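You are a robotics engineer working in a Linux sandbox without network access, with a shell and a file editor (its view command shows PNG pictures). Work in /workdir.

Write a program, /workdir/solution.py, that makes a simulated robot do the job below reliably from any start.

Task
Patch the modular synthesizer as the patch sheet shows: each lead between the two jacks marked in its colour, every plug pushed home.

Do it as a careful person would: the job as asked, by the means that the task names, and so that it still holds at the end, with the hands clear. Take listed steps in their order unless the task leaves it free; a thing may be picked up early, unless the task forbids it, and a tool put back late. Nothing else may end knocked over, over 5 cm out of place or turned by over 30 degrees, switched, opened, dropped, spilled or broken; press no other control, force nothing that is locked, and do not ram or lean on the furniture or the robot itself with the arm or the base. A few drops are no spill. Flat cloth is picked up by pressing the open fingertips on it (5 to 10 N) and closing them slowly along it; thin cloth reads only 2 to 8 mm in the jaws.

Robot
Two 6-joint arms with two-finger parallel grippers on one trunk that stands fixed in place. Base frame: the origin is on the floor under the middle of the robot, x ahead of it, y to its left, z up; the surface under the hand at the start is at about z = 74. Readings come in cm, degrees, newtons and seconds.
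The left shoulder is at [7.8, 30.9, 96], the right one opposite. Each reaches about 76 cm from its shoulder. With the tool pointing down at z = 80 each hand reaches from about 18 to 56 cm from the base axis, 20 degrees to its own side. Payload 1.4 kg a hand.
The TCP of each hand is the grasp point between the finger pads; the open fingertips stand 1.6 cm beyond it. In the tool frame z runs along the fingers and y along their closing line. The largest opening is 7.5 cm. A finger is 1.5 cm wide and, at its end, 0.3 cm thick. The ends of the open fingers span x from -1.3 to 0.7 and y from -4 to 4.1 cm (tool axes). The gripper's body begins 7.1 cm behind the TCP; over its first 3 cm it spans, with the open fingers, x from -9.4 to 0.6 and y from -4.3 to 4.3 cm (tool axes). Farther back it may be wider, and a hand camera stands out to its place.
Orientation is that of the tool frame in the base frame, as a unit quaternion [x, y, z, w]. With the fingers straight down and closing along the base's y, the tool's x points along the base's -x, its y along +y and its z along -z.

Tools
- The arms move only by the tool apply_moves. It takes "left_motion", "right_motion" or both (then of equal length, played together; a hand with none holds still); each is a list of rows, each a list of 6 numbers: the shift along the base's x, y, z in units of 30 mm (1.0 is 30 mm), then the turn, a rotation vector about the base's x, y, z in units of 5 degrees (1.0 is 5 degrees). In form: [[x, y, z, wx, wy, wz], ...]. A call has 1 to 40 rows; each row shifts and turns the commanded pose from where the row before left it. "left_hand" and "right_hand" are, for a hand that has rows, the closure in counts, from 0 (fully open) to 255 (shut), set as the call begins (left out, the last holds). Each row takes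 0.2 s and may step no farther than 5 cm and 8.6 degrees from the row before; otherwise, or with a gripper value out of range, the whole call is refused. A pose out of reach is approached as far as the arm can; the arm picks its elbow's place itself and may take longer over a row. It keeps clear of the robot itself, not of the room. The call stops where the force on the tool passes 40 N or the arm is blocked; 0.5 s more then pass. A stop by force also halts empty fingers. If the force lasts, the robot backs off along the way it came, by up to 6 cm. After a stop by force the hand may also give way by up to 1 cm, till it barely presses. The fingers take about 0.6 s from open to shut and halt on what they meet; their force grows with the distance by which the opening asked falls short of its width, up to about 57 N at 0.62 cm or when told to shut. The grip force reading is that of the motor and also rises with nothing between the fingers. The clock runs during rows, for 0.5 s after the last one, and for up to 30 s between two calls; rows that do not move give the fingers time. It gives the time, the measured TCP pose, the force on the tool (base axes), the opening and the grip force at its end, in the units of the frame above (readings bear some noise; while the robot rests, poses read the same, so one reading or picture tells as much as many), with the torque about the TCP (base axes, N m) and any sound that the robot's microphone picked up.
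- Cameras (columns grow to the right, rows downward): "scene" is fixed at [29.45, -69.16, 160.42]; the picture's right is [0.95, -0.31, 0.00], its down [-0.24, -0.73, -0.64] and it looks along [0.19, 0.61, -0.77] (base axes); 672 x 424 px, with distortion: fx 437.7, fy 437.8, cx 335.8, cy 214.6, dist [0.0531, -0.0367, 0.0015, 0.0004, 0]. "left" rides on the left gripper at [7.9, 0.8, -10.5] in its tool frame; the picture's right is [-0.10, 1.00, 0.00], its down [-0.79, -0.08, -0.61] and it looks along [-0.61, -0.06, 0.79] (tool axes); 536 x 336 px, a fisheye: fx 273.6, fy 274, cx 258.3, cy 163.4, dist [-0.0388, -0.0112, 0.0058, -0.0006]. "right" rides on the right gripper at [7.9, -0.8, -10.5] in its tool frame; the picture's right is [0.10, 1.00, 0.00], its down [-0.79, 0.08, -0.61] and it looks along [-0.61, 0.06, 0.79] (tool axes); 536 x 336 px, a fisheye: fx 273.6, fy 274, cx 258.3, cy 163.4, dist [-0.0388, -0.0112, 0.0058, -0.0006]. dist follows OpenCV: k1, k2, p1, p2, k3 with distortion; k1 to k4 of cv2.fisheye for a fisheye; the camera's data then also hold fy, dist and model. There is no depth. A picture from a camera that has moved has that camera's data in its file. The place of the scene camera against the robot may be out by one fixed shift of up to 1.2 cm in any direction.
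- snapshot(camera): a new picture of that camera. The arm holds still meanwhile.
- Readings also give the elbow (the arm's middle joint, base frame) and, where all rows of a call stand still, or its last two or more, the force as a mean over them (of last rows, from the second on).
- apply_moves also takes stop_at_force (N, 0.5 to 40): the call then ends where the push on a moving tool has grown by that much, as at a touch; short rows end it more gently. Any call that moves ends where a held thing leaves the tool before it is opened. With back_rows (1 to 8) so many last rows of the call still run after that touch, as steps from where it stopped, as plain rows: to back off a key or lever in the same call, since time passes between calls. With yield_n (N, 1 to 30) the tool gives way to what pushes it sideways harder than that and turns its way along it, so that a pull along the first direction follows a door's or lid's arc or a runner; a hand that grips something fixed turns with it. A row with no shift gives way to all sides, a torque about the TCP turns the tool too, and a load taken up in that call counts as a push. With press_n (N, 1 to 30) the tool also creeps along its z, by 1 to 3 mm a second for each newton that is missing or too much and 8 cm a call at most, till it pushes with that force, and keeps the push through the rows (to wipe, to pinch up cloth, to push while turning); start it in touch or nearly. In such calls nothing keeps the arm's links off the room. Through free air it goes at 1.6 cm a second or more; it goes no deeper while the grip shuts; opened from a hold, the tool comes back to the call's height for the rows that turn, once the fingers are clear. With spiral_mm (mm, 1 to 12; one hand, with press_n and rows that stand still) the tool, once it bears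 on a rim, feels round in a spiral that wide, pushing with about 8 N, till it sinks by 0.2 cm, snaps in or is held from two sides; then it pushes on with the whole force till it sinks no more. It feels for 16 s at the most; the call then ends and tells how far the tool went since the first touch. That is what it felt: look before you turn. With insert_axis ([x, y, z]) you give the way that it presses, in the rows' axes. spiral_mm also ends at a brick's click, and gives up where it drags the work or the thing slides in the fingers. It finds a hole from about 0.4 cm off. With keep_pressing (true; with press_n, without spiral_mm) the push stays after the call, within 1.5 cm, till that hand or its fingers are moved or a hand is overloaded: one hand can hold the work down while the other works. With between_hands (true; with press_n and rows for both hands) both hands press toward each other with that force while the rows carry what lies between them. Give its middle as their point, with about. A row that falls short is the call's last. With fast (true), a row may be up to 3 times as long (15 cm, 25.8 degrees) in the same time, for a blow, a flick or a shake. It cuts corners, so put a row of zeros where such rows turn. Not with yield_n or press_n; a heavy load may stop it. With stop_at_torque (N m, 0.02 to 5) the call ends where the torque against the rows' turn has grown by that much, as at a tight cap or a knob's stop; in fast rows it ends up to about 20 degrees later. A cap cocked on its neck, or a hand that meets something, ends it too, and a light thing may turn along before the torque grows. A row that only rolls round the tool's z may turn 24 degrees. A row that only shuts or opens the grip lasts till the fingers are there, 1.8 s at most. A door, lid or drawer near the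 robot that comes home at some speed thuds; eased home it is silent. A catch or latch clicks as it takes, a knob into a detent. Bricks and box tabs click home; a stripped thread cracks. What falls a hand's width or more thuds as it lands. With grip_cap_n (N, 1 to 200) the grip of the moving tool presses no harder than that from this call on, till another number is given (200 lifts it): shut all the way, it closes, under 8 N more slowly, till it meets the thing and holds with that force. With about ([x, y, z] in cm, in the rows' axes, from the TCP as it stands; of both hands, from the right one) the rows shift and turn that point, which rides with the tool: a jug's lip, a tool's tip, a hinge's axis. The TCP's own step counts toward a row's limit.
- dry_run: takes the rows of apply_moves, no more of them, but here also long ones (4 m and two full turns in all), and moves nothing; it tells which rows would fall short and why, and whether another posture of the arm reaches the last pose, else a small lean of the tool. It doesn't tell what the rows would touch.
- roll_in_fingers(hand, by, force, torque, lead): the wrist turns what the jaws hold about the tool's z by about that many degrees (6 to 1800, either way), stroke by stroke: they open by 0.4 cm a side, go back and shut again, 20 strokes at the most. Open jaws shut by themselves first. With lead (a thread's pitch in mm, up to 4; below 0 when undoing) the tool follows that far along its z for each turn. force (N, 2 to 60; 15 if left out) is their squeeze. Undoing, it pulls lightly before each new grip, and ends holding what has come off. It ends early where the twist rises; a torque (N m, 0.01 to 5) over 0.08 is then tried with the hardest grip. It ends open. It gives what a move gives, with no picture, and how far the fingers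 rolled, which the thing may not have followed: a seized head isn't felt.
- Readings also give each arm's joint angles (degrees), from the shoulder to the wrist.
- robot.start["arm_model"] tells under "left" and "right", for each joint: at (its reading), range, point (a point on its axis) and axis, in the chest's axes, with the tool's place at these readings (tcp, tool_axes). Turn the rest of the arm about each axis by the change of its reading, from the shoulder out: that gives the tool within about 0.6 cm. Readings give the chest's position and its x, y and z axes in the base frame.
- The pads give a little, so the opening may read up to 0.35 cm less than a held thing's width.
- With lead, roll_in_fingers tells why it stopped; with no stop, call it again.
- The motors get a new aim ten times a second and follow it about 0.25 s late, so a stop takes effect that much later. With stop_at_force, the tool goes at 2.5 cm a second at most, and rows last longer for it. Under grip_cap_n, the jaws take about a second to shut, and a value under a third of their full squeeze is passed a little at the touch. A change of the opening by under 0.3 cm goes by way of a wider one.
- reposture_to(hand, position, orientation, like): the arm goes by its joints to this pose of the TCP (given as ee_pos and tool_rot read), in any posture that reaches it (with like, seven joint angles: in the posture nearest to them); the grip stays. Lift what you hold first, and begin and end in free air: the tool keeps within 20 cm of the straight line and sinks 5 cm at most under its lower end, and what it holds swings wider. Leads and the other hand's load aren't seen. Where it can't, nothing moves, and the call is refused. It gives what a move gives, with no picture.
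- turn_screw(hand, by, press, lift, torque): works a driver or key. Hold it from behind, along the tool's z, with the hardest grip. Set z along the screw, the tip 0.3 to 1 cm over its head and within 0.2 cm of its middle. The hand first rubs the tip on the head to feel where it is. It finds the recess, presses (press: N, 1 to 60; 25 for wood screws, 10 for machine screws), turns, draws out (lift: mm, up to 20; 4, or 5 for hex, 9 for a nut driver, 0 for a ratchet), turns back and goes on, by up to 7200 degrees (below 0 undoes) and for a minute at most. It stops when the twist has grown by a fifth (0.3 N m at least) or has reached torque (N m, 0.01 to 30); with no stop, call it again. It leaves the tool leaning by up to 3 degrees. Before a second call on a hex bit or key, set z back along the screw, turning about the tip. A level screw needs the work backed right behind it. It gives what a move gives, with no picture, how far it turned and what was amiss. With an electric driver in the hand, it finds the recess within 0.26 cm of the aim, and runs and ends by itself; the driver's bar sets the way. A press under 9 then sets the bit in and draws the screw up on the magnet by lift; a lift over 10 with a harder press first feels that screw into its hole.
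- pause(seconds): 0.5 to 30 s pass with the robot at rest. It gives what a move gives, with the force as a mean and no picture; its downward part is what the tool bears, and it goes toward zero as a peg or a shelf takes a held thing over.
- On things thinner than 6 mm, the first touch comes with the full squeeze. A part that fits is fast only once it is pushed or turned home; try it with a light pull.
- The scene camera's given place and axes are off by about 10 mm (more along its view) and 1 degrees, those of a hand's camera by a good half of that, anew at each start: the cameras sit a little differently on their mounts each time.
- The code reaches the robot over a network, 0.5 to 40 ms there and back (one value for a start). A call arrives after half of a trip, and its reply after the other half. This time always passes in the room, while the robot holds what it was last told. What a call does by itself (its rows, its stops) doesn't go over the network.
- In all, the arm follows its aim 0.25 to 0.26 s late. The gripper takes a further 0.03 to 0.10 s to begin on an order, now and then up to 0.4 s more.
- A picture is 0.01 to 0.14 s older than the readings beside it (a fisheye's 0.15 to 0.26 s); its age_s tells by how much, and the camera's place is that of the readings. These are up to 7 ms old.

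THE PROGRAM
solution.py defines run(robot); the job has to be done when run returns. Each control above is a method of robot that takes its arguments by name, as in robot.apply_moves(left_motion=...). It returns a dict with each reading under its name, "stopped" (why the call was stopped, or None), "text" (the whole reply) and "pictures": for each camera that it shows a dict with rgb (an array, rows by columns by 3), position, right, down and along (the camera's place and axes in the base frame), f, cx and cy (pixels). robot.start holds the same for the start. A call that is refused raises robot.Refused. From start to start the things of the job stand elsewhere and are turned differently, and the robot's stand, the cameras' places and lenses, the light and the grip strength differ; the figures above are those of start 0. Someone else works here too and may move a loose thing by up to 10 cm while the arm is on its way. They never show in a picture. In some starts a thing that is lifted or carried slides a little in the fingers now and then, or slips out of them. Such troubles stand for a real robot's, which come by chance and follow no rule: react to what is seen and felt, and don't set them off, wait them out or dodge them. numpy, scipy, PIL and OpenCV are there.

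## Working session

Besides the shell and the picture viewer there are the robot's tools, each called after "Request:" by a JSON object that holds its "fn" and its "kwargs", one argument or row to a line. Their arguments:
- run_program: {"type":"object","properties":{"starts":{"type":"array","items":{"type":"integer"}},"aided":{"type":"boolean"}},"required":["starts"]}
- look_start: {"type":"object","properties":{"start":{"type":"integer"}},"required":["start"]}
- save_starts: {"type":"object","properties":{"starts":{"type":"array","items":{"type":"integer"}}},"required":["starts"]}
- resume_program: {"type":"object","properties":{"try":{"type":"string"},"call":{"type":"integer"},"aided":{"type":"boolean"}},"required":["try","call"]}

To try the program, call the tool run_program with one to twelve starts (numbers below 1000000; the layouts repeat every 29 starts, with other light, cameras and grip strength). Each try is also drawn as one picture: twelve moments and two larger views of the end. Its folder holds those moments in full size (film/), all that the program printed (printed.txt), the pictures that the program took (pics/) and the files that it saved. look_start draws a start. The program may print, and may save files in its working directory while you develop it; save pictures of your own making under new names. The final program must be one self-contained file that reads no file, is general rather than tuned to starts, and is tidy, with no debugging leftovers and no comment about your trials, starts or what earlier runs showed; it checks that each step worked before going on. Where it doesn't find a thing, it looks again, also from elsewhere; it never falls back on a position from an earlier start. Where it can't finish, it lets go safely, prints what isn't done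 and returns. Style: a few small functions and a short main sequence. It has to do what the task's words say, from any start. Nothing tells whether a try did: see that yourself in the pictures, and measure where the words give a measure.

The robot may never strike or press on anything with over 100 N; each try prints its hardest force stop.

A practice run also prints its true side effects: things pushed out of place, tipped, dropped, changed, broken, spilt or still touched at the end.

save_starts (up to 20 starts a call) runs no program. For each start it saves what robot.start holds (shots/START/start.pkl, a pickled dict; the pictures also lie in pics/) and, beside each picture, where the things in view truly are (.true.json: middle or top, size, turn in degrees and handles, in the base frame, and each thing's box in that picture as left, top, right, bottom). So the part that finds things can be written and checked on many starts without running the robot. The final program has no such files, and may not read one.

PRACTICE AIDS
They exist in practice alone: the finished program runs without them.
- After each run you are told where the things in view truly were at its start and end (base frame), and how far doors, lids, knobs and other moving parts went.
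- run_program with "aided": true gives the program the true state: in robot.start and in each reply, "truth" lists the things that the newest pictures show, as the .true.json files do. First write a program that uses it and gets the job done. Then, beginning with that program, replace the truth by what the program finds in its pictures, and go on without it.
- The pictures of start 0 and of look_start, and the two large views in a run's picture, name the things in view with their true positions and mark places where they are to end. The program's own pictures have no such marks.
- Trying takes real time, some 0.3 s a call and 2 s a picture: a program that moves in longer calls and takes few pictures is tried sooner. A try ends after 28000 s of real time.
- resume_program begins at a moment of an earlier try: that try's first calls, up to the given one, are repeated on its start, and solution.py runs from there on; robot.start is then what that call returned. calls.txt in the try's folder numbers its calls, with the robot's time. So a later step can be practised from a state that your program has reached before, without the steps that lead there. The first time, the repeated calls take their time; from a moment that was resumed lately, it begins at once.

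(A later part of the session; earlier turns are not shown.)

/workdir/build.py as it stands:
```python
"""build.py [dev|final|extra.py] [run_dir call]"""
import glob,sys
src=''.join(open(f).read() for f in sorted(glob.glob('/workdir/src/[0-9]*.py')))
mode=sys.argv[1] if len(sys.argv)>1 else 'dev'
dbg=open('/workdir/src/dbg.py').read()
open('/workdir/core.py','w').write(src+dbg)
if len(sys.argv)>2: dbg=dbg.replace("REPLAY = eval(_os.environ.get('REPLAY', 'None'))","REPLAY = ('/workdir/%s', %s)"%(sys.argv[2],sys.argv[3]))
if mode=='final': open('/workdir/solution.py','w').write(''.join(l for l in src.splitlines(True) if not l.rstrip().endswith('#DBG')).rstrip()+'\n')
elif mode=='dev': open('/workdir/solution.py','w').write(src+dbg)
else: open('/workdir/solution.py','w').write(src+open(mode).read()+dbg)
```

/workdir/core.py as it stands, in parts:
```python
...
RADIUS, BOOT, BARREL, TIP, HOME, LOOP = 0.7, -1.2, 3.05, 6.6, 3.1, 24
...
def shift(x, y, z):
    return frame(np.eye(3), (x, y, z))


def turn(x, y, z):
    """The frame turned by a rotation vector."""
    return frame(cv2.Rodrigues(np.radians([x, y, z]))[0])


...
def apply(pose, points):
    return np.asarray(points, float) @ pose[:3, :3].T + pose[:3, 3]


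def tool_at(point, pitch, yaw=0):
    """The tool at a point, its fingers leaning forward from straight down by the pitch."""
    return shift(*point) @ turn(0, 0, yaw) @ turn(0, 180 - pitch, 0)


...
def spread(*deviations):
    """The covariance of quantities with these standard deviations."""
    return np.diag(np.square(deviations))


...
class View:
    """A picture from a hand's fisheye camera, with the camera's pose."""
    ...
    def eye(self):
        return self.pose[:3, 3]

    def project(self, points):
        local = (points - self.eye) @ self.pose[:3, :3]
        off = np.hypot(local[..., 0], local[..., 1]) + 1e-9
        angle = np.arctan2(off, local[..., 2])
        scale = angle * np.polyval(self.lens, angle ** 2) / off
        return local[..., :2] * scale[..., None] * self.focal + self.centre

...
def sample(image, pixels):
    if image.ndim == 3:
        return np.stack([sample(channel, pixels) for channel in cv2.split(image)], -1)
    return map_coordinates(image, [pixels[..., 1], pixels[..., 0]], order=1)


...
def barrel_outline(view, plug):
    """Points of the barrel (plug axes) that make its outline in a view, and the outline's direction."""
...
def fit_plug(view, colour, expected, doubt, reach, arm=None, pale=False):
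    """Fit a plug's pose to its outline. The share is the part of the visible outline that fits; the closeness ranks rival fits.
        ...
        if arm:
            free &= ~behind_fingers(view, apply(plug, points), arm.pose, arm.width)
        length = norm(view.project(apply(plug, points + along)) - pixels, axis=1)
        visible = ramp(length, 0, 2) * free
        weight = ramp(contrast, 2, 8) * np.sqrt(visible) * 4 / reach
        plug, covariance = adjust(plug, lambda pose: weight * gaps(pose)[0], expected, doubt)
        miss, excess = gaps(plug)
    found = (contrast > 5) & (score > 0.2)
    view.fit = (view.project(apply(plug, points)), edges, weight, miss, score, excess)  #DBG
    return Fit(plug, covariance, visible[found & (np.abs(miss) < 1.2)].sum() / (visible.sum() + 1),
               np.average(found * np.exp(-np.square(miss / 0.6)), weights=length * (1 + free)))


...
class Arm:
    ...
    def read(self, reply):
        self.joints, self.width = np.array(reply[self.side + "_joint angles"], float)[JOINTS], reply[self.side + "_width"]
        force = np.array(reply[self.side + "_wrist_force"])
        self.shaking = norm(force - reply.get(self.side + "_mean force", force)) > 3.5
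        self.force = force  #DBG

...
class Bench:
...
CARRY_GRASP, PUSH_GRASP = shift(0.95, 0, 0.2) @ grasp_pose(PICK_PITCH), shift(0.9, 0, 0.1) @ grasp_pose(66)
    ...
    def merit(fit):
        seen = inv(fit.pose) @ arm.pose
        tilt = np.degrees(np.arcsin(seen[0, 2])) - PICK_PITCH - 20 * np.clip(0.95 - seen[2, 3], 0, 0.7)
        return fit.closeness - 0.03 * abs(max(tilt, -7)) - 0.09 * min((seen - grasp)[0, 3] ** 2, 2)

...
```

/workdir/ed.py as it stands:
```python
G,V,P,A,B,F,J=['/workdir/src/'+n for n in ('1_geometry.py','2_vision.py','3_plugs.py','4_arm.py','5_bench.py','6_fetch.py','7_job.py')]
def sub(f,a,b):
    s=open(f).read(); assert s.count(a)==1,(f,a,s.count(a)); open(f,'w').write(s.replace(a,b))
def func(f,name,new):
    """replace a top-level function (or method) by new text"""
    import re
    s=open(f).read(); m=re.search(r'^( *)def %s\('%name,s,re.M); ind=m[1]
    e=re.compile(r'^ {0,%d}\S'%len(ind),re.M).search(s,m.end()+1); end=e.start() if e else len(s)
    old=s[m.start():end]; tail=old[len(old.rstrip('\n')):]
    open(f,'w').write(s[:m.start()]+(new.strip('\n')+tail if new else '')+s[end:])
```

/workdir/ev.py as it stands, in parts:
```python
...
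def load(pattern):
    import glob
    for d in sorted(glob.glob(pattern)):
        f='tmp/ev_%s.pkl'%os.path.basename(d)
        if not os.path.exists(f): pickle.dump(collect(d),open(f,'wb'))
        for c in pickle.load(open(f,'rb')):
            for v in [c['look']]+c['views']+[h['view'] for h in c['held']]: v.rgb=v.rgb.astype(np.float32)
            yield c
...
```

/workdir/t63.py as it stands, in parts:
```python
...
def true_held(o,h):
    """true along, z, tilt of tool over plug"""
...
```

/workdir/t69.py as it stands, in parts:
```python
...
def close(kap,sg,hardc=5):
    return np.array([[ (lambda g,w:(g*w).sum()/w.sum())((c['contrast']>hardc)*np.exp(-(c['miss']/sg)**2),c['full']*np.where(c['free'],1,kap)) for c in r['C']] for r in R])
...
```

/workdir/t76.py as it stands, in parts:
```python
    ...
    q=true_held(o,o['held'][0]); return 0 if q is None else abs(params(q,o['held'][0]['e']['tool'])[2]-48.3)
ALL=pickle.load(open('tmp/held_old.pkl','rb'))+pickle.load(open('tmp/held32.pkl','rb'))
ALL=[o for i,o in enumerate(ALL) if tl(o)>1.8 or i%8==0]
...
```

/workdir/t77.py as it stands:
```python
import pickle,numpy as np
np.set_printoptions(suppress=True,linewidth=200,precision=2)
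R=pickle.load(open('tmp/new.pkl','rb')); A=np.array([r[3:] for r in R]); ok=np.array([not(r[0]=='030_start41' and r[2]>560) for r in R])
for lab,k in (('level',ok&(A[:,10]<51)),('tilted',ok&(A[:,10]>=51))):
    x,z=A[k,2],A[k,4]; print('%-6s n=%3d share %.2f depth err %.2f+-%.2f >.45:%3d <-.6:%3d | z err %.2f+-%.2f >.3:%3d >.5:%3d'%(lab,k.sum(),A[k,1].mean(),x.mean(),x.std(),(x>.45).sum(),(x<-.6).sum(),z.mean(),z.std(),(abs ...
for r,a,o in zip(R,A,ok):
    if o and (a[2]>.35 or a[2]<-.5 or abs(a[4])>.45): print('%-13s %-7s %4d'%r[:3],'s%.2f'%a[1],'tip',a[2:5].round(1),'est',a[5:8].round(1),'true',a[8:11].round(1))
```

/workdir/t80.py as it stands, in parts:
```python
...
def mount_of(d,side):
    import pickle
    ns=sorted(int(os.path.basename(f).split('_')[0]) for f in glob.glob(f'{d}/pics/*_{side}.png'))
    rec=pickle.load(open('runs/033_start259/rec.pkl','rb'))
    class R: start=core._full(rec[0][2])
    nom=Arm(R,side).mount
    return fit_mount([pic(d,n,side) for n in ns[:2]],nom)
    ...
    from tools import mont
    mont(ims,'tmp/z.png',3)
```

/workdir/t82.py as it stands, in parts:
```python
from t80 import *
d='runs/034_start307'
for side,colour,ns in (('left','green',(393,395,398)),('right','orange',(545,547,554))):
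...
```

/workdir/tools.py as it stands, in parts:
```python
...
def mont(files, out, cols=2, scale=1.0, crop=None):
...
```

```bash
cd /workdir && cat t65.py; df -h . | tail -1; free -g | head -2; ls -d runs/033* runs/032* | tr '\n' ' '; python3 t77.py | head -30
```

```text
"""in-hand estimators against truth"""
from t63 import *
import core,sys,time
core.dbg=lambda *a,**k:None
class A_: pass
def grasp_of(along,z,pitch): return inv(tool_at((along,0,z),pitch))   # plug in tool
def prior_of(o):
    p=params(o['picks'][-1]['e']['plug'],o['grip']); pl=o['picks'][-1]['e']['plug']
    if abs(p[2]-48)>15: return np.array([.3,.9,48.5]),True
    q=params(lying(pl),o['grip'])
    return np.array([q[0]+.1,q[1]-.05,48.5+max(-np.degrees(np.arcsin(pl[2,0]))-3.5,0)*1.3]),False
def old(view,colour,arm,prior,state):
    s,p=fit_held(view,colour,arm)
    if state is not None and s<=.6: return s,arm.pose@state,state
    return s,p,inv(arm.pose)@p
def evaluate(est,name,sub=1,show=0,views=3):
    R=[];t0=time.time()
    for o in D[::sub]:
        if o['held'][0]['t'] is None: continue
        state=None; prior,_=prior_of(o)
        for k,h in enumerate(o['held'][:views]):
            e=h['e']; arm=A_(); arm.pose=e['tool']; arm.width=e['width']; v=View(h['pic'],e['v']['pose'])
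            s,p,state=est(v,o['colour'],arm,prior,state); q=true_held(o,h)
            if q is None: continue
            tp=apply(inv(q)@p,(TIP,0,0))-(TIP,0,0)
            R.append((o['d'][5:],o['colour'],h['n'],k,s,*tp,*params(p,arm.pose),*params(q,arm.pose),*prior))
    A=np.array([r[3:] for r in R]); 
    ok=np.array([not(r[0]=='030_start41' and r[2]>560) for r in R])
    for lab,k in (('level',ok&(A[:,10]<51)),('tilted',ok&(A[:,10]>=51)),('41',~ok)):
        x,z=A[k,2],A[k,4]
        if k.any(): print('%-8s %-6s n=%3d share %.2f depth err %.2f+-%.2f >.45:%3d <-.6:%3d | z err %.2f+-%.2f >.3:%3d >.5:%3d'%(name,lab,k.sum(),A[k,1].mean(),x.mean(),x.std(),(x>.45).sum(),(x<-.6).sum(),z.mean(),z.std(),(abs(z)>.3).sum(),(abs(z)>.5).sum()),'%.0fs'%(time.time()-t0))
    for r,a in zip(R,A):
        if show and (a[2]>.45 or a[2]<-.7 or abs(a[4])>.5): print('%-13s %-7s %4d'%r[:3],'s%.2f'%a[1],'tip',a[2:5].round(1),'est',a[5:8].round(1),'true',a[8:11].round(1),'prior',a[11:].round(1))
    return R
if __name__=='__main__': pickle.dump(evaluate(old,'old',show=1),open('tmp/old.pkl','wb'))
/dev/vda        252G  9.7G   72G  12% /
               total        used        free      shared  buff/cache   available
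Mem:               3           0           3           0           0           3
runs/032_start104 runs/032_start202 runs/032_start205 runs/032_start210 runs/032_start213 runs/032_start223 runs/032_start228 runs/032_start229 runs/032_start230 runs/032_start24 runs/032_start41 runs/032_start94 runs/033_start234 runs/033_start235 runs/033_start238 runs/033_start239 runs/033_start240 runs/033_start242 runs/033_start249 runs/033_start252 runs/033_start257 runs/033_start258 runs/033_start259 runs/033_start268 level  n=105 share 0.90 depth err -0.18+-0.11 >.45:  0 <-.6:  0 | z err -0.07+-0.12 >.3:  2 >.5:  1
tilted n= 45 share 0.77 depth err -0.18+-0.08 >.45:  0 <-.6:  0 | z err 0.01+-0.18 >.3:  6 >.5:  0
030_start23   green    390 s0.60 tip [-0.3  0.1 -0.5] est [-0.1  0.3 58. ] true [-0.4  0.2 54.3]
029_start8    yellow    26 s0.84 tip [-0.4 -0.2 -0.9] est [ 0.5  1.  54.1] true [ 0.3  1.  45.1]
029_start9    red      213 s0.83 tip [-0.5 -0.  -0.2] est [ 1.   0.9 50.5] true [ 0.5  0.9 48.7]
```

```bash
cd /workdir && cat t63.py | head -30; time python3 t62.py runs/033_start* && cat > t83.py <<'E'
"""compact in-hand dataset -> tmp/views.pkl"""
from core import *
import pickle,re
src=open('t63.py').read()
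exec(re.sub(r'^D *=.*$','D=[]',src.split("if __name__")[0],flags=re.M))
out=[]
for f in ('held_old','held32','held'):
    A=pickle.load(open(f'tmp/{f}.pkl','rb'))
    for o in A:
        seq=[]
        for h in o['held'][:4]:
            e=h['e']; q=true_held(o,h) if h['t'] is not None else None; T=inv(e['tool'])
            pic={**h['pic'],'rgb':cv2.imencode('.png',np.uint8(h['pic']['rgb'][60:260,150:370]))[1]}; pic['cx']-=150; pic['cy']-=60
            seq.append(dict(n=h['n'],pic=pic,mount=T@e['v']['pose'],width=e['width'],true=None if q is None else T@q,est=T@e['plug']))
        out.append(dict(d=o['d'][5:],colour=o['colour'],seq=seq))
    del A
import t80
for side,colour,ns,g in (('left','green',(393,395,398),(2.76,.89,51.4)),('right','orange',(545,547,554),(1.9,.92,52))):
    d='runs/034_start307'; m=t80.mount_of(d,side); seq=[]
    for n in ns:
        p=t80.pic(d,n,side); p['rgb']=cv2.imencode('.png',p['rgb'][60:260,150:370])[1]; p['cx']-=150; p['cy']-=60
        q=inv(tool_at((g[0],0,g[1]),g[2])); seq.append(dict(n=n,pic=p,mount=m,width=1.33,true=q,est=q))
    out.append(dict(d='034_307',colour=colour,seq=seq))
pickle.dump(out,open('tmp/views.pkl','wb')); print(len(out),sum(len(o['seq']) for o in out))
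E
python3 t83.py; ls -la tmp/views.pkl
```

```text
from core import *
import pickle
np.set_printoptions(suppress=True,linewidth=200,precision=2)
D=pickle.load(open('tmp/held.pkl','rb'))
def true_held(o,h):
    """true along, z, tilt of tool over plug"""
    e=h['e']; t=h['t']
    if t is None: return None
    p=e['plug']; hd=heading(p[:,0]); est_tilt=90+np.degrees(np.arcsin(p[2,0]))
    q=shift(*apply(inv(o['W']),t['centre']))@frame(p[:3,:3])
    ax=np.cross((0,0,1),p[:3,0]); ax/=norm(ax)
    q=shift(*q[:3,3])@turn(*ax*(est_tilt-t['tilt']))@frame(p[:3,:3])@shift(-2.7,0,0)
    return q
def params(plug,tool):
    g=inv(plug)@tool; return np.r_[g[0,3],g[2,3],np.degrees(np.arcsin(g[0,2]))]
if __name__=='__main__':
  rows=[]
  for o in D:
    p=o['picks'][-1]; h=o['held'][0]; q=true_held(o,h)
    if q is None or p['t'] is None or len(o['picks'])<2: continue
    pl=p['e']['plug']; tl=-np.degrees(np.arcsin(pl[2,0]))
    a=min(p['after'][2],key=lambda t:norm(np.subtract(t['centre'],p['t']['centre'])))
    prior=params(pl,o['grip']); est=params(h['e']['plug'],h['e']['tool']); tr=params(q,h['e']['tool'])
    rows.append((o['d'][5:],o['colour'],h['n'],tl,90-p['t']['tilt'],90-a['tilt'],*prior,*est,*tr))
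  A=np.array([r[3:] for r in rows])
  print(len(A),'tilt est-true',np.mean(A[:,0]-A[:,1]),np.std(A[:,0]-A[:,1]))
  print('true',A[:,9:].mean(0),A[:,9:].std(0)); print('prior-true',(A[:,3:6]-A[:,9:]).mean(0),(A[:,3:6]-A[:,9:]).std(0)); print('est-true',(A[:,6:9]-A[:,9:]).mean(0),(A[:,6:9]-A[:,9:]).std(0))
  for r,a in zip(rows,A):
    if abs(a[0])>3 or a[1]>2 or abs(a[11]-48.5)>3 or abs(a[6]-a[9])>.7 or abs(a[3]-a[9])>.8: print('%-14s %-7s %4d'%r[:3],'tilt %5.1f %2d %2d'%tuple(a[:3]),'prior',a[3:6].round(1),'est',a[6:9].round(1),'true',a[9:].round(1))
145
591 1955
-rw-r--r-- 1 agent agent 135940012 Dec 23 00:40 tmp/views.pkl
real	0m8.345s
user	0m7.161s
sys	0m1.189s
```

```bash
cd /workdir && python3 - <<'E'
from ed import *
sub(P,"    view.fit = (view.project(apply(plug, points)), edges, weight, miss, score, excess)  #DBG\n","    view.fit = (view.project(apply(plug, points)), edges, weight, miss, score, excess, normals, contrast, length, free, tint)  #DBG\n")
E
python3 build.py dev; cat > t84.py <<'E'
"""candidates for in-hand views -> tmp/cands2.pkl"""
from core import *
import core,pickle,time,sys
from multiprocessing import Pool
core.dbg=lambda *a,**k:None
cv2.setNumThreads(1)
D=pickle.load(open('tmp/views.pkl','rb'))
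class A_: pose=np.eye(4)
def params(p):
    g=inv(p); return np.r_[g[0,3],g[2,3],np.degrees(np.arcsin(g[0,2]))]
def view(h): return View({**h['pic'],'rgb':cv2.imdecode(h['pic']['rgb'],1)},h['mount'])
def cands(job):
    i,k=job; o=D[i]; h=o['seq'][k]; v=view(h); a=A_(); a.width=h['width']; out=[]
    t=v.tint(o['colour'],4,True); v.tint=lambda *x:t
    for along,tilt in product((-1.8,-0.9,0,0.9,1.8),(-26,-21,-16,-11,-7,-3,0,3,6,10,14)):
        f=fit_plug(v,o['colour'],inv(CARRY_GRASP)@shift(along,0,0)@turn(0,tilt,0),spread(1,0.08,0.3,0.5,0.7,1),0.6,a,pale=True)
        px,ed,w,miss,score,_,nm,con,ln,free,tint=v.fit
        out.append(dict(g=(along,tilt),pose=f.pose,share=f.share,close=f.closeness,miss=miss.astype('f4'),con=con.astype('f4'),ln=ln.astype('f4'),free=free,score=score,
                        t=np.float16([sample(tint,ed+s*nm) for s in (-2.5,-1.5,1.5,2.5,3.5)])))
    return job,out
if __name__=='__main__':
    jobs=[(i,0) for i in range(len(D))]+[(i,k) for i,o in enumerate(D) for k in (1,2) if k<len(o['seq']) and (o['d']=='034_307' or k==2 and o['seq'][k]['true'] is not None and abs(params(o['seq'][k]['true'])-(.7,.95,48.3)).dot((1,2,.3))>1.3)]
    print(len(jobs)); t=time.time(); cands(jobs[0]); print(time.time()-t,flush=True)
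    pickle.dump(dict(Pool(2).map(cands,jobs,8)),open('tmp/cands2.pkl','wb')); print(time.time()-t)
E
OMP_NUM_THREADS=1 OPENBLAS_NUM_THREADS=1 timeout 570 python3 t84.py
```

```text
669
1.1436607837677002
335.35921335220337
```

```bash
cd /workdir && cat > t85.py <<'E'
from t84 import *
np.set_printoptions(suppress=True,linewidth=200,precision=2)
C=pickle.load(open('tmp/cands2.pkl','rb'))
for cs in C.values():
    for c in cs: c['p']=params(c['pose']); c['t']=c['t'].astype('f4')
def ev(name,close,merit,alongs=(-1.8,-.9,0,.9,1.8),show=0):
    R=[]
    for (i,k),cs in C.items():
        o=D[i]; h=o['seq'][k]
        if h['true'] is None or (o['d']=='030_start41' and h['n']>560): continue
        cs=[c for c in cs if c['g'][0] in alongs]
        b=max(cs,key=lambda c:merit(close(c),c['p']))
        tp=apply(inv(h['true'])@b['pose'],(TIP,0,0))-(TIP,0,0)
        R.append((o['d'],o['colour'],h['n'],k,b['share'],close(b),*tp,*b['p'],*params(h['true'])))
    A=np.array([r[3:] for r in R]); x,z=A[:,3],A[:,5]
    print('%-22s n=%d depth %.2f+-%.2f >.3:%2d >.6:%2d <-.6:%2d | z %.2f+-%.2f >.3:%2d >.5:%2d'%(name,len(A),x.mean(),x.std(),(x>.3).sum(),(x>.6).sum(),(x<-.6).sum(),z.mean(),z.std(),(abs(z)>.3).sum(),(abs(z)>.5).sum()))
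    if show:
        for r,a in zip(R,A):
            if a[3]>.3 or a[3]<-.6 or abs(a[5])>.45: print('   %-13s %-7s %4d k%d'%r[:4],'s%.2f c%.2f'%tuple(a[1:3]),'tip',a[3:6].round(1),'est',a[6:9].round(1),'true',a[9:].round(1))
def merit0(cl,p,wa=.09,wt=.03,cap=2):
    tilt=p[2]-48-20*np.clip(.95-p[1],0,.7)
    return cl-wt*abs(max(tilt,-7))-wa*min((p[0]-CARRY_GRASP[0,3])**2,cap)
def close1(c,j=3,w=1):
    found=(c['con']>5)&(c['score']>.2)
    return np.average(found*(1-w*c['t'][j])*np.exp(-np.square(c['miss']/.6)),weights=c['ln']*(1+c['free']))
if __name__=='__main__':
    print(CARRY_GRASP[:3,3])
    ev('old',lambda c:c['close'],merit0,(-.9,0,.9),1)
    ev('old wide',lambda c:c['close'],merit0)
    for j in (2,3,4):
        ev('ends %d'%j,lambda c:close1(c,j),merit0)
    ev('ends 3',close1,merit0,show=1)
E
python3 t85.py
```

```text
[0.6  0.   0.99]
old                    n=551 depth -0.17+-0.29 >.3:10 >.6: 8 <-.6: 4 | z -0.07+-0.16 >.3:21 >.5: 5
   030_start19   yellow    24 k0 s0.89 c0.86 tip [-0.6  0.1 -0.2] est [ 1.5  0.9 51.1] true [ 0.9  0.9 48.9]
   030_start19   red      269 k0 s0.85 c0.79 tip [-0.7  0.1 -0.3] est [ 1.2  0.9 51. ] true [ 0.6  0.9 47.7]
   030_start23   green    390 k0 s0.60 c0.58 tip [-0.3  0.1 -0.5] est [-0.1  0.3 58. ] true [-0.4  0.2 54.3]
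   029_start14   green    355 k0 s0.84 c0.59 tip [ 1.7 -0.2  0.2] est [ 0.3  1.2 45.3] true [ 2.   1.  49.6]
   032_start210  purple   171 k0 s0.60 c0.63 tip [-0.2  0.7 -0.6] est [ 0.3  1.  47.9] true [ 0.1  0.5 47.2]
   033_start258  green    357 k0 s0.53 c0.33 tip [ 1.9 -0.7  0.7] est [ 0.3  1.  48.2] true [ 2.2  0.9 54.5]
   033_start259  green    406 k0 s0.51 c0.39 tip [-1.6 -0.6 -0. ] est [ 0.5  1.1 48.1] true [-1.2  1.2 47. ]
   034_307       green    393 k0 s0.71 c0.50 tip [ 2.1 -0.   0.1] est [ 0.7  1.1 48.2] true [ 2.8  0.9 51.4]
   034_307       orange   545 k0 s0.77 c0.58 tip [1.9 0.2 0.1] est [ 0.   1.3 47.8] true [ 1.9  0.9 52. ]
   030_start26   green    385 k2 s0.85 c0.61 tip [ 0.7 -0.  -0.1] est [-1.5  1.2 48.6] true [-0.8  1.1 48.9]
   032_start210  purple    99 k2 s0.54 c0.47 tip [-0.8  1.  -2.4] est [ 0.6  1.3 47.9] true [ 1.   1.3 22.5]
   032_start210  purple   180 k2 s0.85 c0.74 tip [-0.1  0.6 -0.5] est [ 0.3  1.  47.9] true [ 0.2  0.6 47.4]
   033_start235  green    424 k2 s0.81 c0.80 tip [-0.   0.   0.6] est [ 1.8  0.5 52.5] true [ 1.7  0.7 57.4]
   033_start238  green    449 k2 s0.66 c0.60 tip [-0.1  0.1  0.5] est [ 1.7  0.6 54.4] true [ 1.6  0.7 58.8]
   033_start249  purple   135 k2 s0.59 c0.57 tip [0.4 0.3 0.2] est [ 0.   0.7 50.6] true [ 0.4  0.7 52.8]
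   033_start257  purple   117 k2 s0.90 c0.65 tip [0.3 0.1 0.1] est [-0.1  0.9 50.7] true [ 0.3  0.9 51.4]
   033_start258  green    364 k2 s0.74 c0.55 tip [-0.1 -0.2  0.5] est [ 2.3  0.7 51.5] true [ 2.2  0.9 55.1]
   033_start259  green    415 k2 s0.82 c0.58 tip [ 0.  -0.5 -0.5] est [-1.2  0.9 51.6] true [-1.1  1.2 45.9]
   034_307       green    395 k1 s0.68 c0.50 tip [ 2.  -0.1  0.1] est [ 0.8  1.1 48.2] true [ 2.8  0.9 51.4]
   034_307       green    398 k2 s0.65 c0.42 tip [ 2.1 -0.   0.1] est [ 0.7  1.1 48.2] true [ 2.8  0.9 51.4]
   034_307       orange   547 k1 s0.86 c0.59 tip [2.1 0.1 0.2] est [-0.1  1.2 47.8] true [ 1.9  0.9 52. ]
old wide               n=551 depth -0.17+-0.27 >.3: 9 >.6: 7 <-.6: 4 | z -0.07+-0.16 >.3:23 >.5: 4
ends 2                 n=551 depth -0.12+-0.35 >.3:28 >.6:21 <-.6: 3 | z -0.05+-0.13 >.3:21 >.5: 3
ends 3                 n=551 depth -0.18+-0.22 >.3: 6 >.6: 4 <-.6: 4 | z -0.06+-0.12 >.3:20 >.5: 2
ends 4                 n=551 depth -0.19+-0.19 >.3: 4 >.6: 2 <-.6: 4 | z -0.06+-0.12 >.3:19 >.5: 3
ends 3                 n=551 depth -0.18+-0.22 >.3: 6 >.6: 4 <-.6: 4 | z -0.06+-0.12 >.3:20 >.5: 2
   030_start19   yellow    24 k0 s0.89 c0.62 tip [-0.7  0.1 -0.2] est [ 1.5  0.9 51.2] true [ 0.9  0.9 48.9]
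   030_start19   red      269 k0 s0.85 c0.66 tip [-0.7  0.1 -0.3] est [ 1.2  0.9 51. ] true [ 0.6  0.9 47.7]
   030_start23   green    390 k0 s0.60 c0.58 tip [-0.3  0.1 -0.5] est [-0.1  0.3 58. ] true [-0.4  0.2 54.3]
   032_start210  purple   171 k0 s0.60 c0.61 tip [-0.2  0.7 -0.6] est [ 0.3  1.  47.9] true [ 0.1  0.5 47.2]
   032_start230  yellow    61 k0 s0.52 c0.29 tip [-2.3 -0.1  0.2] est [ 1.5  1.2 48. ] true [-0.8  1.  52.6]
   033_start258  red      235 k0 s0.55 c0.42 tip [ 0.9 -0.1  0.1] est [ 0.8  1.1 48.1] true [ 1.7  0.9 50.5]
   033_start259  green    406 k0 s0.51 c0.38 tip [-1.6 -0.6 -0. ] est [ 0.5  1.1 48.1] true [-1.2  1.2 47. ]
   034_307       orange   545 k0 s0.77 c0.49 tip [1.9 0.2 0.1] est [ 0.   1.3 47.8] true [ 1.9  0.9 52. ]
   030_start26   green    385 k2 s0.85 c0.61 tip [ 0.7 -0.  -0.1] est [-1.5  1.2 48.6] true [-0.8  1.1 48.9]
   032_start210  purple   180 k2 s0.87 c0.73 tip [-0.1  0.6 -0.5] est [ 0.3  1.  47.9] true [ 0.2  0.6 47.4]
   033_start235  green    424 k2 s0.70 c0.71 tip [-0.   0.   0.5] est [ 1.8  0.6 54. ] true [ 1.7  0.7 57.4]
   033_start238  green    449 k2 s0.66 c0.61 tip [-0.1  0.1  0.5] est [ 1.7  0.6 54.4] true [ 1.6  0.7 58.8]
   033_start249  purple   135 k2 s0.59 c0.55 tip [0.4 0.3 0.2] est [ 0.   0.7 50.6] true [ 0.4  0.7 52.8]
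   033_start257  purple   117 k2 s0.90 c0.58 tip [0.3 0.1 0.1] est [-0.1  0.9 50.7] true [ 0.3  0.9 51.4]
   033_start258  green    364 k2 s0.74 c0.52 tip [-0.1 -0.2  0.5] est [ 2.3  0.7 51.5] true [ 2.2  0.9 55.1]
   033_start259  green    415 k2 s0.82 c0.56 tip [ 0.1 -0.5 -0.5] est [-1.3  0.9 51.4] true [-1.1  1.2 45.9]
   034_307       orange   547 k1 s0.78 c0.48 tip [1.8 0.1 0.2] est [ 0.1  1.2 47.7] true [ 1.9  0.9 52. ]
```

```bash
cd /workdir && cat > t86.py <<'E'
from t85 import *
from tools import mont
def draw(v,c,lab):
    pts=v.project(apply(c['pose'],barrel_outline(v,c['pose'])[0])); m=v.project(c['pose'][:3,3]).round().astype(int)+(0,4) if False else np.array([int(v.project(np.array([0,0,0.]))[0]),int(v.project(np.array([0,0,0.]))[1])])
    o=m-(32,38); k=4
    im=cv2.resize(v.rgb[o[1]:o[1]+64,o[0]:o[0]+64,::-1].astype(np.uint8),None,fx=k,fy=k,interpolation=cv2.INTER_CUBIC)
    for p,g in zip(pts,(c['con']>5)&(abs(c['miss'])<.8)): cv2.circle(im,tuple(((p-o+.5)*k).astype(int).tolist()),1,(255,255,255) if g else (0,0,255),-1)
    cv2.putText(im,lab,(2,12),0,.4,(0,255,255),1); cv2.putText(im,'%s c%.2f e%.2f'%(c['p'].round(1),c['close'],close1(c,4)),(2,250),0,.4,(0,255,255),1)
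    return im
ims=[]
for d,n in [('034_307',393),('034_307',545),('029_start14',355),('033_start258',357),('033_start259',406),('030_start26',385),('032_start230',61),('033_start258',235),('030_start19',24)]:
    for (i,k),cs in C.items():
        h=D[i]['seq'][k]
        if D[i]['d']==d and h['n']==n:
            v=view(h); t=params(h['true'])
            right=[c for c in cs if abs(c['p'][0]-t[0])<.45]; wrong=[c for c in cs if abs(c['p'][0]-t[0])>=.6]
            ims+=[draw(v,max(right,key=lambda c:c['close']),f'{d} {n} right') if right else np.zeros((256,256,3),'u1'),draw(v,max(wrong,key=lambda c:merit0(c['close'],c['p'])),'wrong; true %s'%t.round(1))]
mont(ims,'tmp/z.png',6)
E
python3 t86.py
```

```text
(no output)
```

View /workdir/tmp/z.png

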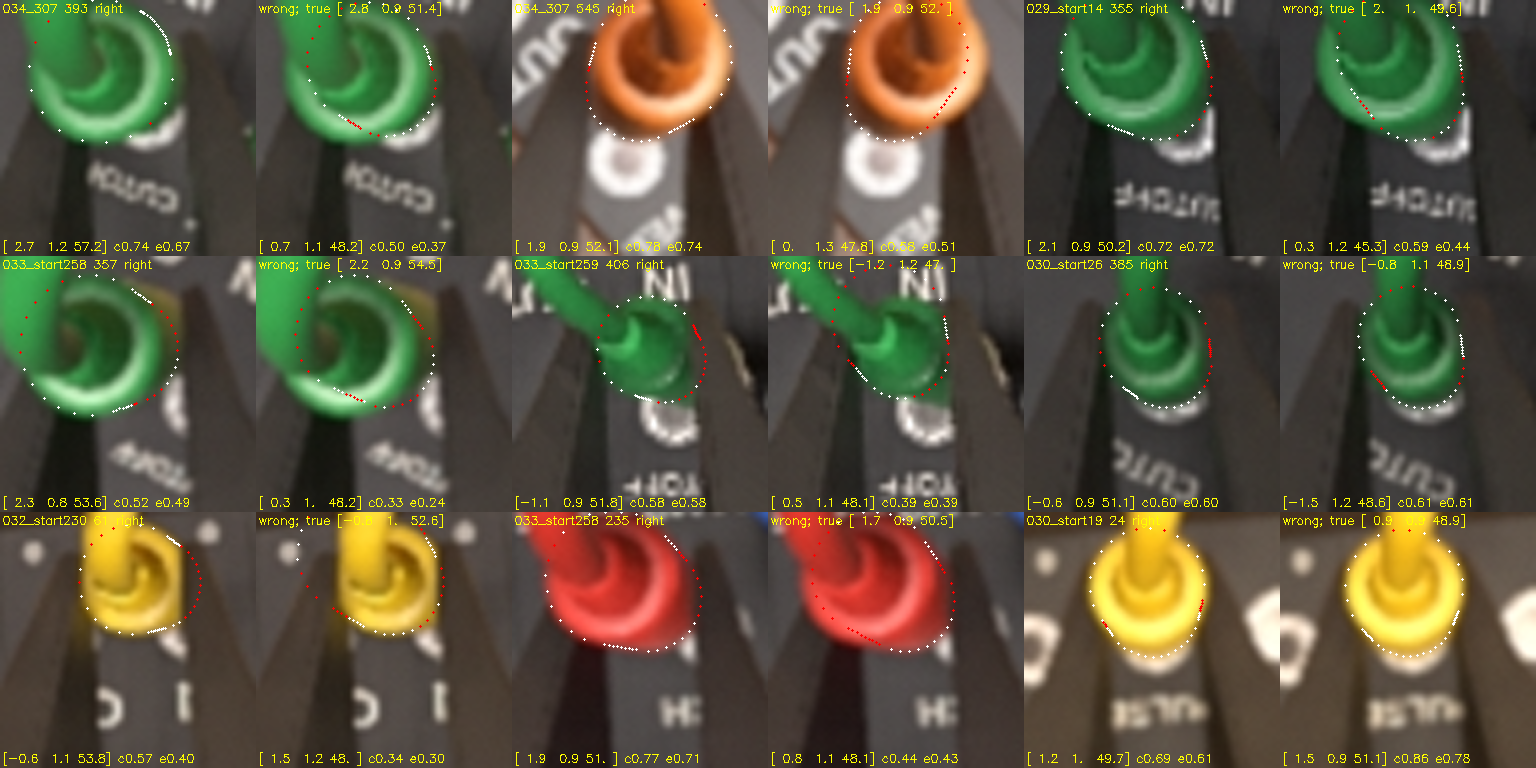

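```bash
cd /workdir && cat > t87.py <<'E'
from t85 import *
import itertools
# table form
rows=[]
for (i,k),cs in C.items():
    o=D[i]; h=o['seq'][k]
    if h['true'] is None or (o['d']=='030_start41' and h['n']>560): continue
    rows.append((np.array([c['p'] for c in cs]),np.array([[c['close'],close1(c,3),close1(c,4),close1(c,4,.5),c['share']] for c in cs]),np.array([apply(inv(h['true'])@c['pose'],(TIP,0,0))-(TIP,0,0) for c in cs]),params(h['true']),np.array([c['g'] for c in cs])))
P_,CL,TP,TR,G_=map(np.array,zip(*rows))
print('true pitch by along:',[(a,round(np.median(TR[(TR[:,0]>a)&(TR[:,0]<a+.5),2]),1),int(((TR[:,0]>a)&(TR[:,0]<a+.5)).sum())) for a in np.arange(-1.5,3,.5) if ((TR[:,0]>a)&(TR[:,0]<a+.5)).any()])
def score(j,wa,cap,wt,sl,c0,mask=None,tcap=99):
    tilt=P_[...,2]-48-c0-20*np.clip(.95-P_[...,1],0,.7)-sl*np.clip(P_[...,0]-1,0,2)
    m=CL[...,j]-wt*np.minimum(abs(np.maximum(tilt,-7)),tcap)-wa*np.minimum((P_[...,0]-.7)**2,cap)
    if mask is not None: m=np.where(mask,m,-9)
    b=m.argmax(1); tp=TP[np.arange(len(b)),b]; x,z=tp[:,0]+.18,tp[:,2]
    return (np.minimum(x**2,2).sum()+np.minimum((2*z)**2,2).sum(),(x>.6).sum(),(x<-.6).sum(),(abs(z)>.3).sum(),(abs(z)>.5).sum())
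if __name__=='__main__':
    R=[(score(*p),p) for p in itertools.product(range(4),(0,.02,.04,.06,.09),(.5,1,2),(.01,.015,.02,.03),(0,1.5,3),(0,.7))]
    R.sort(key=lambda r:r[0][0])
    for s,p in R[:25]: print(np.round(s,1),p)
    print('old',score(0,.09,2,.03,0,0))
    for j in range(4): print(j,[(np.round(s,1),p) for s,p in R if p[0]==j][0])
E
python3 t87.py
```

```text
true pitch by along: [(np.float64(-1.5), np.float64(46.5), 2), (np.float64(-1.0), np.float64(48.9), 7), (np.float64(-0.5), np.float64(47.7), 38), (np.float64(0.0), np.float64(48.1), 262), (np.float64(0.5), np.float64(48.5), 159), (np.float64(1.0), np.float64(50.0), 54), (np.float64(1.5), np.float64(52.0), 23), (np.float64(2.0), np.float64(54.5), 3), (np.float64(2.5), np.float64(51.4), 3)]
[50.4  3.   0.  17.   1. ] (0, 0.09, 1, 0.03, 1.5, 0.7)
[50.5  3.   0.  19.   2. ] (3, 0.09, 1, 0.03, 1.5, 0)
[50.5  3.   0.  19.   2. ] (3, 0.06, 1, 0.03, 1.5, 0)
[50.6  3.   0.  18.   1. ] (0, 0.06, 2, 0.03, 1.5, 0.7)
[50.6  3.   0.  20.   2. ] (3, 0.04, 2, 0.03, 1.5, 0)
[50.7  3.   0.  18.   2. ] (3, 0.06, 2, 0.03, 1.5, 0.7)
[50.8  3.   0.  18.   1. ] (0, 0.06, 1, 0.03, 1.5, 0.7)
[50.8  3.   0.  18.   2. ] (3, 0.06, 1, 0.03, 1.5, 0.7)
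[50.8  3.   0.  18.   2. ] (3, 0.09, 1, 0.03, 1.5, 0.7)
[50.9  3.   0.  19.   1. ] (0, 0.04, 2, 0.03, 1.5, 0.7)
[50.9  3.   0.  19.   2. ] (3, 0.09, 1, 0.03, 3, 0)
[50.9  3.   0.  19.   2. ] (3, 0.06, 1, 0.03, 3, 0)
[50.9  3.   0.  19.   2. ] (3, 0.04, 2, 0.03, 1.5, 0.7)
[51.  4.  0. 17.  1.] (0, 0.09, 0.5, 0.03, 1.5, 0.7)
[51.1  3.   0.  19.   2. ] (3, 0.04, 1, 0.03, 1.5, 0.7)
[51.1  3.   0.  19.   1. ] (0, 0.04, 1, 0.03, 1.5, 0.7)
[51.2  3.   0.  19.   2. ] (3, 0.04, 2, 0.03, 3, 0)
[51.2  4.   0.  18.   1. ] (0, 0.06, 0.5, 0.03, 1.5, 0.7)
[51.2  4.   0.  18.   2. ] (3, 0.06, 0.5, 0.03, 1.5, 0.7)
[51.2  3.   0.  19.   1. ] (0, 0.02, 2, 0.03, 1.5, 0.7)
[51.2  3.   0.  19.   1. ] (0, 0.02, 1, 0.03, 1.5, 0.7)
[51.2  4.   0.  19.   2. ] (3, 0.02, 2, 0.03, 1.5, 0.7)
[51.2  4.   0.  19.   2. ] (3, 0.02, 1, 0.03, 1.5, 0.7)
[51.3  4.   0.  18.   2. ] (3, 0.09, 0.5, 0.03, 1.5, 0.7)
[51.4  4.   0.  19.   2. ] (3, 0.04, 0.5, 0.03, 1.5, 0.7)
old (np.float64(70.314424481614), np.int64(7), np.int64(3), np.int64(22), np.int64(4))
0 (array([50.4,  3. ,  0. , 17. ,  1. ]), (0, 0.09, 1, 0.03, 1.5, 0.7))
1 (array([51.7,  4. ,  0. , 18. ,  2. ]), (1, 0.09, 0.5, 0.03, 3, 0))
2 (array([51.8,  3. ,  0. , 18. ,  2. ]), (2, 0.09, 1, 0.03, 3, 0.7))
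3 (array([50.5,  3. ,  0. , 19. ,  2. ]), (3, 0.09, 1, 0.03, 1.5, 0))
```

```bash
cd /workdir && cat > t88.py <<'E'
from t87 import *
for al in ((-.9,0,.9),(-1.8,0,1.8),(-1.8,-.9,0,.9),(-1.8,-.9,0,.9,1.8)):
    print(al,score(0,.06,1,.03,1.5,.7,np.isin(G_[...,0],al)),score(3,.06,1,.03,2,.5,np.isin(G_[...,0],al)))
def merit1(cl,p):
    tilt=p[2]-48.7-20*np.clip(.95-p[1],0,.7)-1.5*max(p[0]-1,0)
    return cl-.03*abs(max(tilt,-7))-.06*min((p[0]-.6)**2,1)
ev('new',lambda c:c['close'],merit1,show=1)
ev('new ends',lambda c:close1(c,4,.5),merit1,show=1)
E
python3 t88.py | sed 's/np.[a-z]*64//g'
```

```text
true pitch by along: [((-1.5), (46.5), 2), ((-1.0), (48.9), 7), ((-0.5), (47.7), 38), ((0.0), (48.1), 262), ((0.5), (48.5), 159), ((1.0), (50.0), 54), ((1.5), (52.0), 23), ((2.0), (54.5), 3), ((2.5), (51.4), 3)]
(-0.9, 0, 0.9) ((51.373880583996026), (2), (0), (18), (2)) ((49.45235468901632), (2), (0), (17), (1))
(-1.8, 0, 1.8) ((51.02075803805411), (2), (0), (17), (1)) ((51.73167752211182), (4), (0), (17), (2))
(-1.8, -0.9, 0, 0.9) ((50.80285755748947), (2), (0), (18), (1)) ((50.39578579281361), (2), (0), (19), (1))
(-1.8, -0.9, 0, 0.9, 1.8) ((50.791133074512544), (3), (0), (18), (1)) ((50.74640989557786), (3), (0), (19), (2))
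new                    n=551 depth -0.19+-0.14 >.3: 5 >.6: 2 <-.6: 2 | z -0.07+-0.11 >.3:17 >.5: 1
   030_start19   yellow    24 k0 s0.89 c0.86 tip [-0.7  0.1 -0.2] est [ 1.5  0.9 51.1] true [ 0.9  0.9 48.9]
   030_start19   red      269 k0 s0.85 c0.79 tip [-0.7  0.1 -0.3] est [ 1.2  0.9 51. ] true [ 0.6  0.9 47.7]
   030_start23   green    390 k0 s0.60 c0.58 tip [-0.3  0.1 -0.5] est [-0.1  0.3 58. ] true [-0.4  0.2 54.3]
   030_start26   green    377 k0 s0.87 c0.59 tip [ 0.6 -0.  -0.1] est [-1.5  1.2 48.3] true [-1.   1.  48.9]
   032_start210  purple   171 k0 s0.60 c0.63 tip [-0.2  0.7 -0.6] est [ 0.3  1.  47.9] true [ 0.1  0.5 47.2]
   033_start242  green    371 k0 s0.67 c0.56 tip [0.6 0.  0.1] est [-0.7  1.1 48.4] true [-0.2  0.9 50.5]
   030_start26   green    385 k2 s0.85 c0.61 tip [ 0.7 -0.  -0.1] est [-1.5  1.2 48.6] true [-0.8  1.1 48.9]
   032_start210  purple   180 k2 s0.87 c0.76 tip [-0.1  0.6 -0.5] est [ 0.3  1.  47.9] true [ 0.2  0.6 47.4]
   033_start249  purple   135 k2 s0.59 c0.57 tip [0.4 0.3 0.2] est [ 0.   0.7 50.6] true [ 0.4  0.7 52.8]
   033_start257  purple   117 k2 s0.90 c0.65 tip [0.3 0.1 0.1] est [-0.1  0.9 50.7] true [ 0.3  0.9 51.4]
   033_start259  green    415 k2 s0.82 c0.58 tip [ 0.  -0.5 -0.5] est [-1.2  0.9 51.6] true [-1.1  1.2 45.9]
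new ends               n=551 depth -0.19+-0.14 >.3: 5 >.6: 2 <-.6: 2 | z -0.07+-0.11 >.3:18 >.5: 2
   030_start19   yellow    24 k0 s0.89 c0.82 tip [-0.7  0.1 -0.2] est [ 1.5  0.9 51.1] true [ 0.9  0.9 48.9]
   030_start19   red      269 k0 s0.85 c0.77 tip [-0.7  0.1 -0.3] est [ 1.2  0.9 51. ] true [ 0.6  0.9 47.7]
   030_start23   green    390 k0 s0.60 c0.58 tip [-0.3  0.1 -0.5] est [-0.1  0.3 58. ] true [-0.4  0.2 54.3]
   030_start26   green    377 k0 s0.87 c0.59 tip [ 0.6 -0.  -0.1] est [-1.5  1.2 48.3] true [-1.   1.  48.9]
   032_start210  purple   171 k0 s0.60 c0.63 tip [-0.2  0.7 -0.6] est [ 0.3  1.  47.9] true [ 0.1  0.5 47.2]
   033_start242  green    371 k0 s0.67 c0.56 tip [0.6 0.  0.1] est [-0.7  1.1 48.4] true [-0.2  0.9 50.5]
   030_start26   green    385 k2 s0.85 c0.61 tip [ 0.7 -0.  -0.1] est [-1.5  1.2 48.6] true [-0.8  1.1 48.9]
   032_start210  purple   180 k2 s0.87 c0.75 tip [-0.1  0.6 -0.5] est [ 0.3  1.  47.9] true [ 0.2  0.6 47.4]
   033_start249  purple   135 k2 s0.59 c0.57 tip [0.4 0.3 0.2] est [ 0.   0.7 50.6] true [ 0.4  0.7 52.8]
   033_start257  purple   117 k2 s0.90 c0.62 tip [0.3 0.1 0.1] est [-0.1  0.9 50.7] true [ 0.3  0.9 51.4]
   033_start259  green    415 k2 s0.82 c0.57 tip [ 0.1 -0.5 -0.5] est [-1.3  0.9 51.4] true [-1.1  1.2 45.9]
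```

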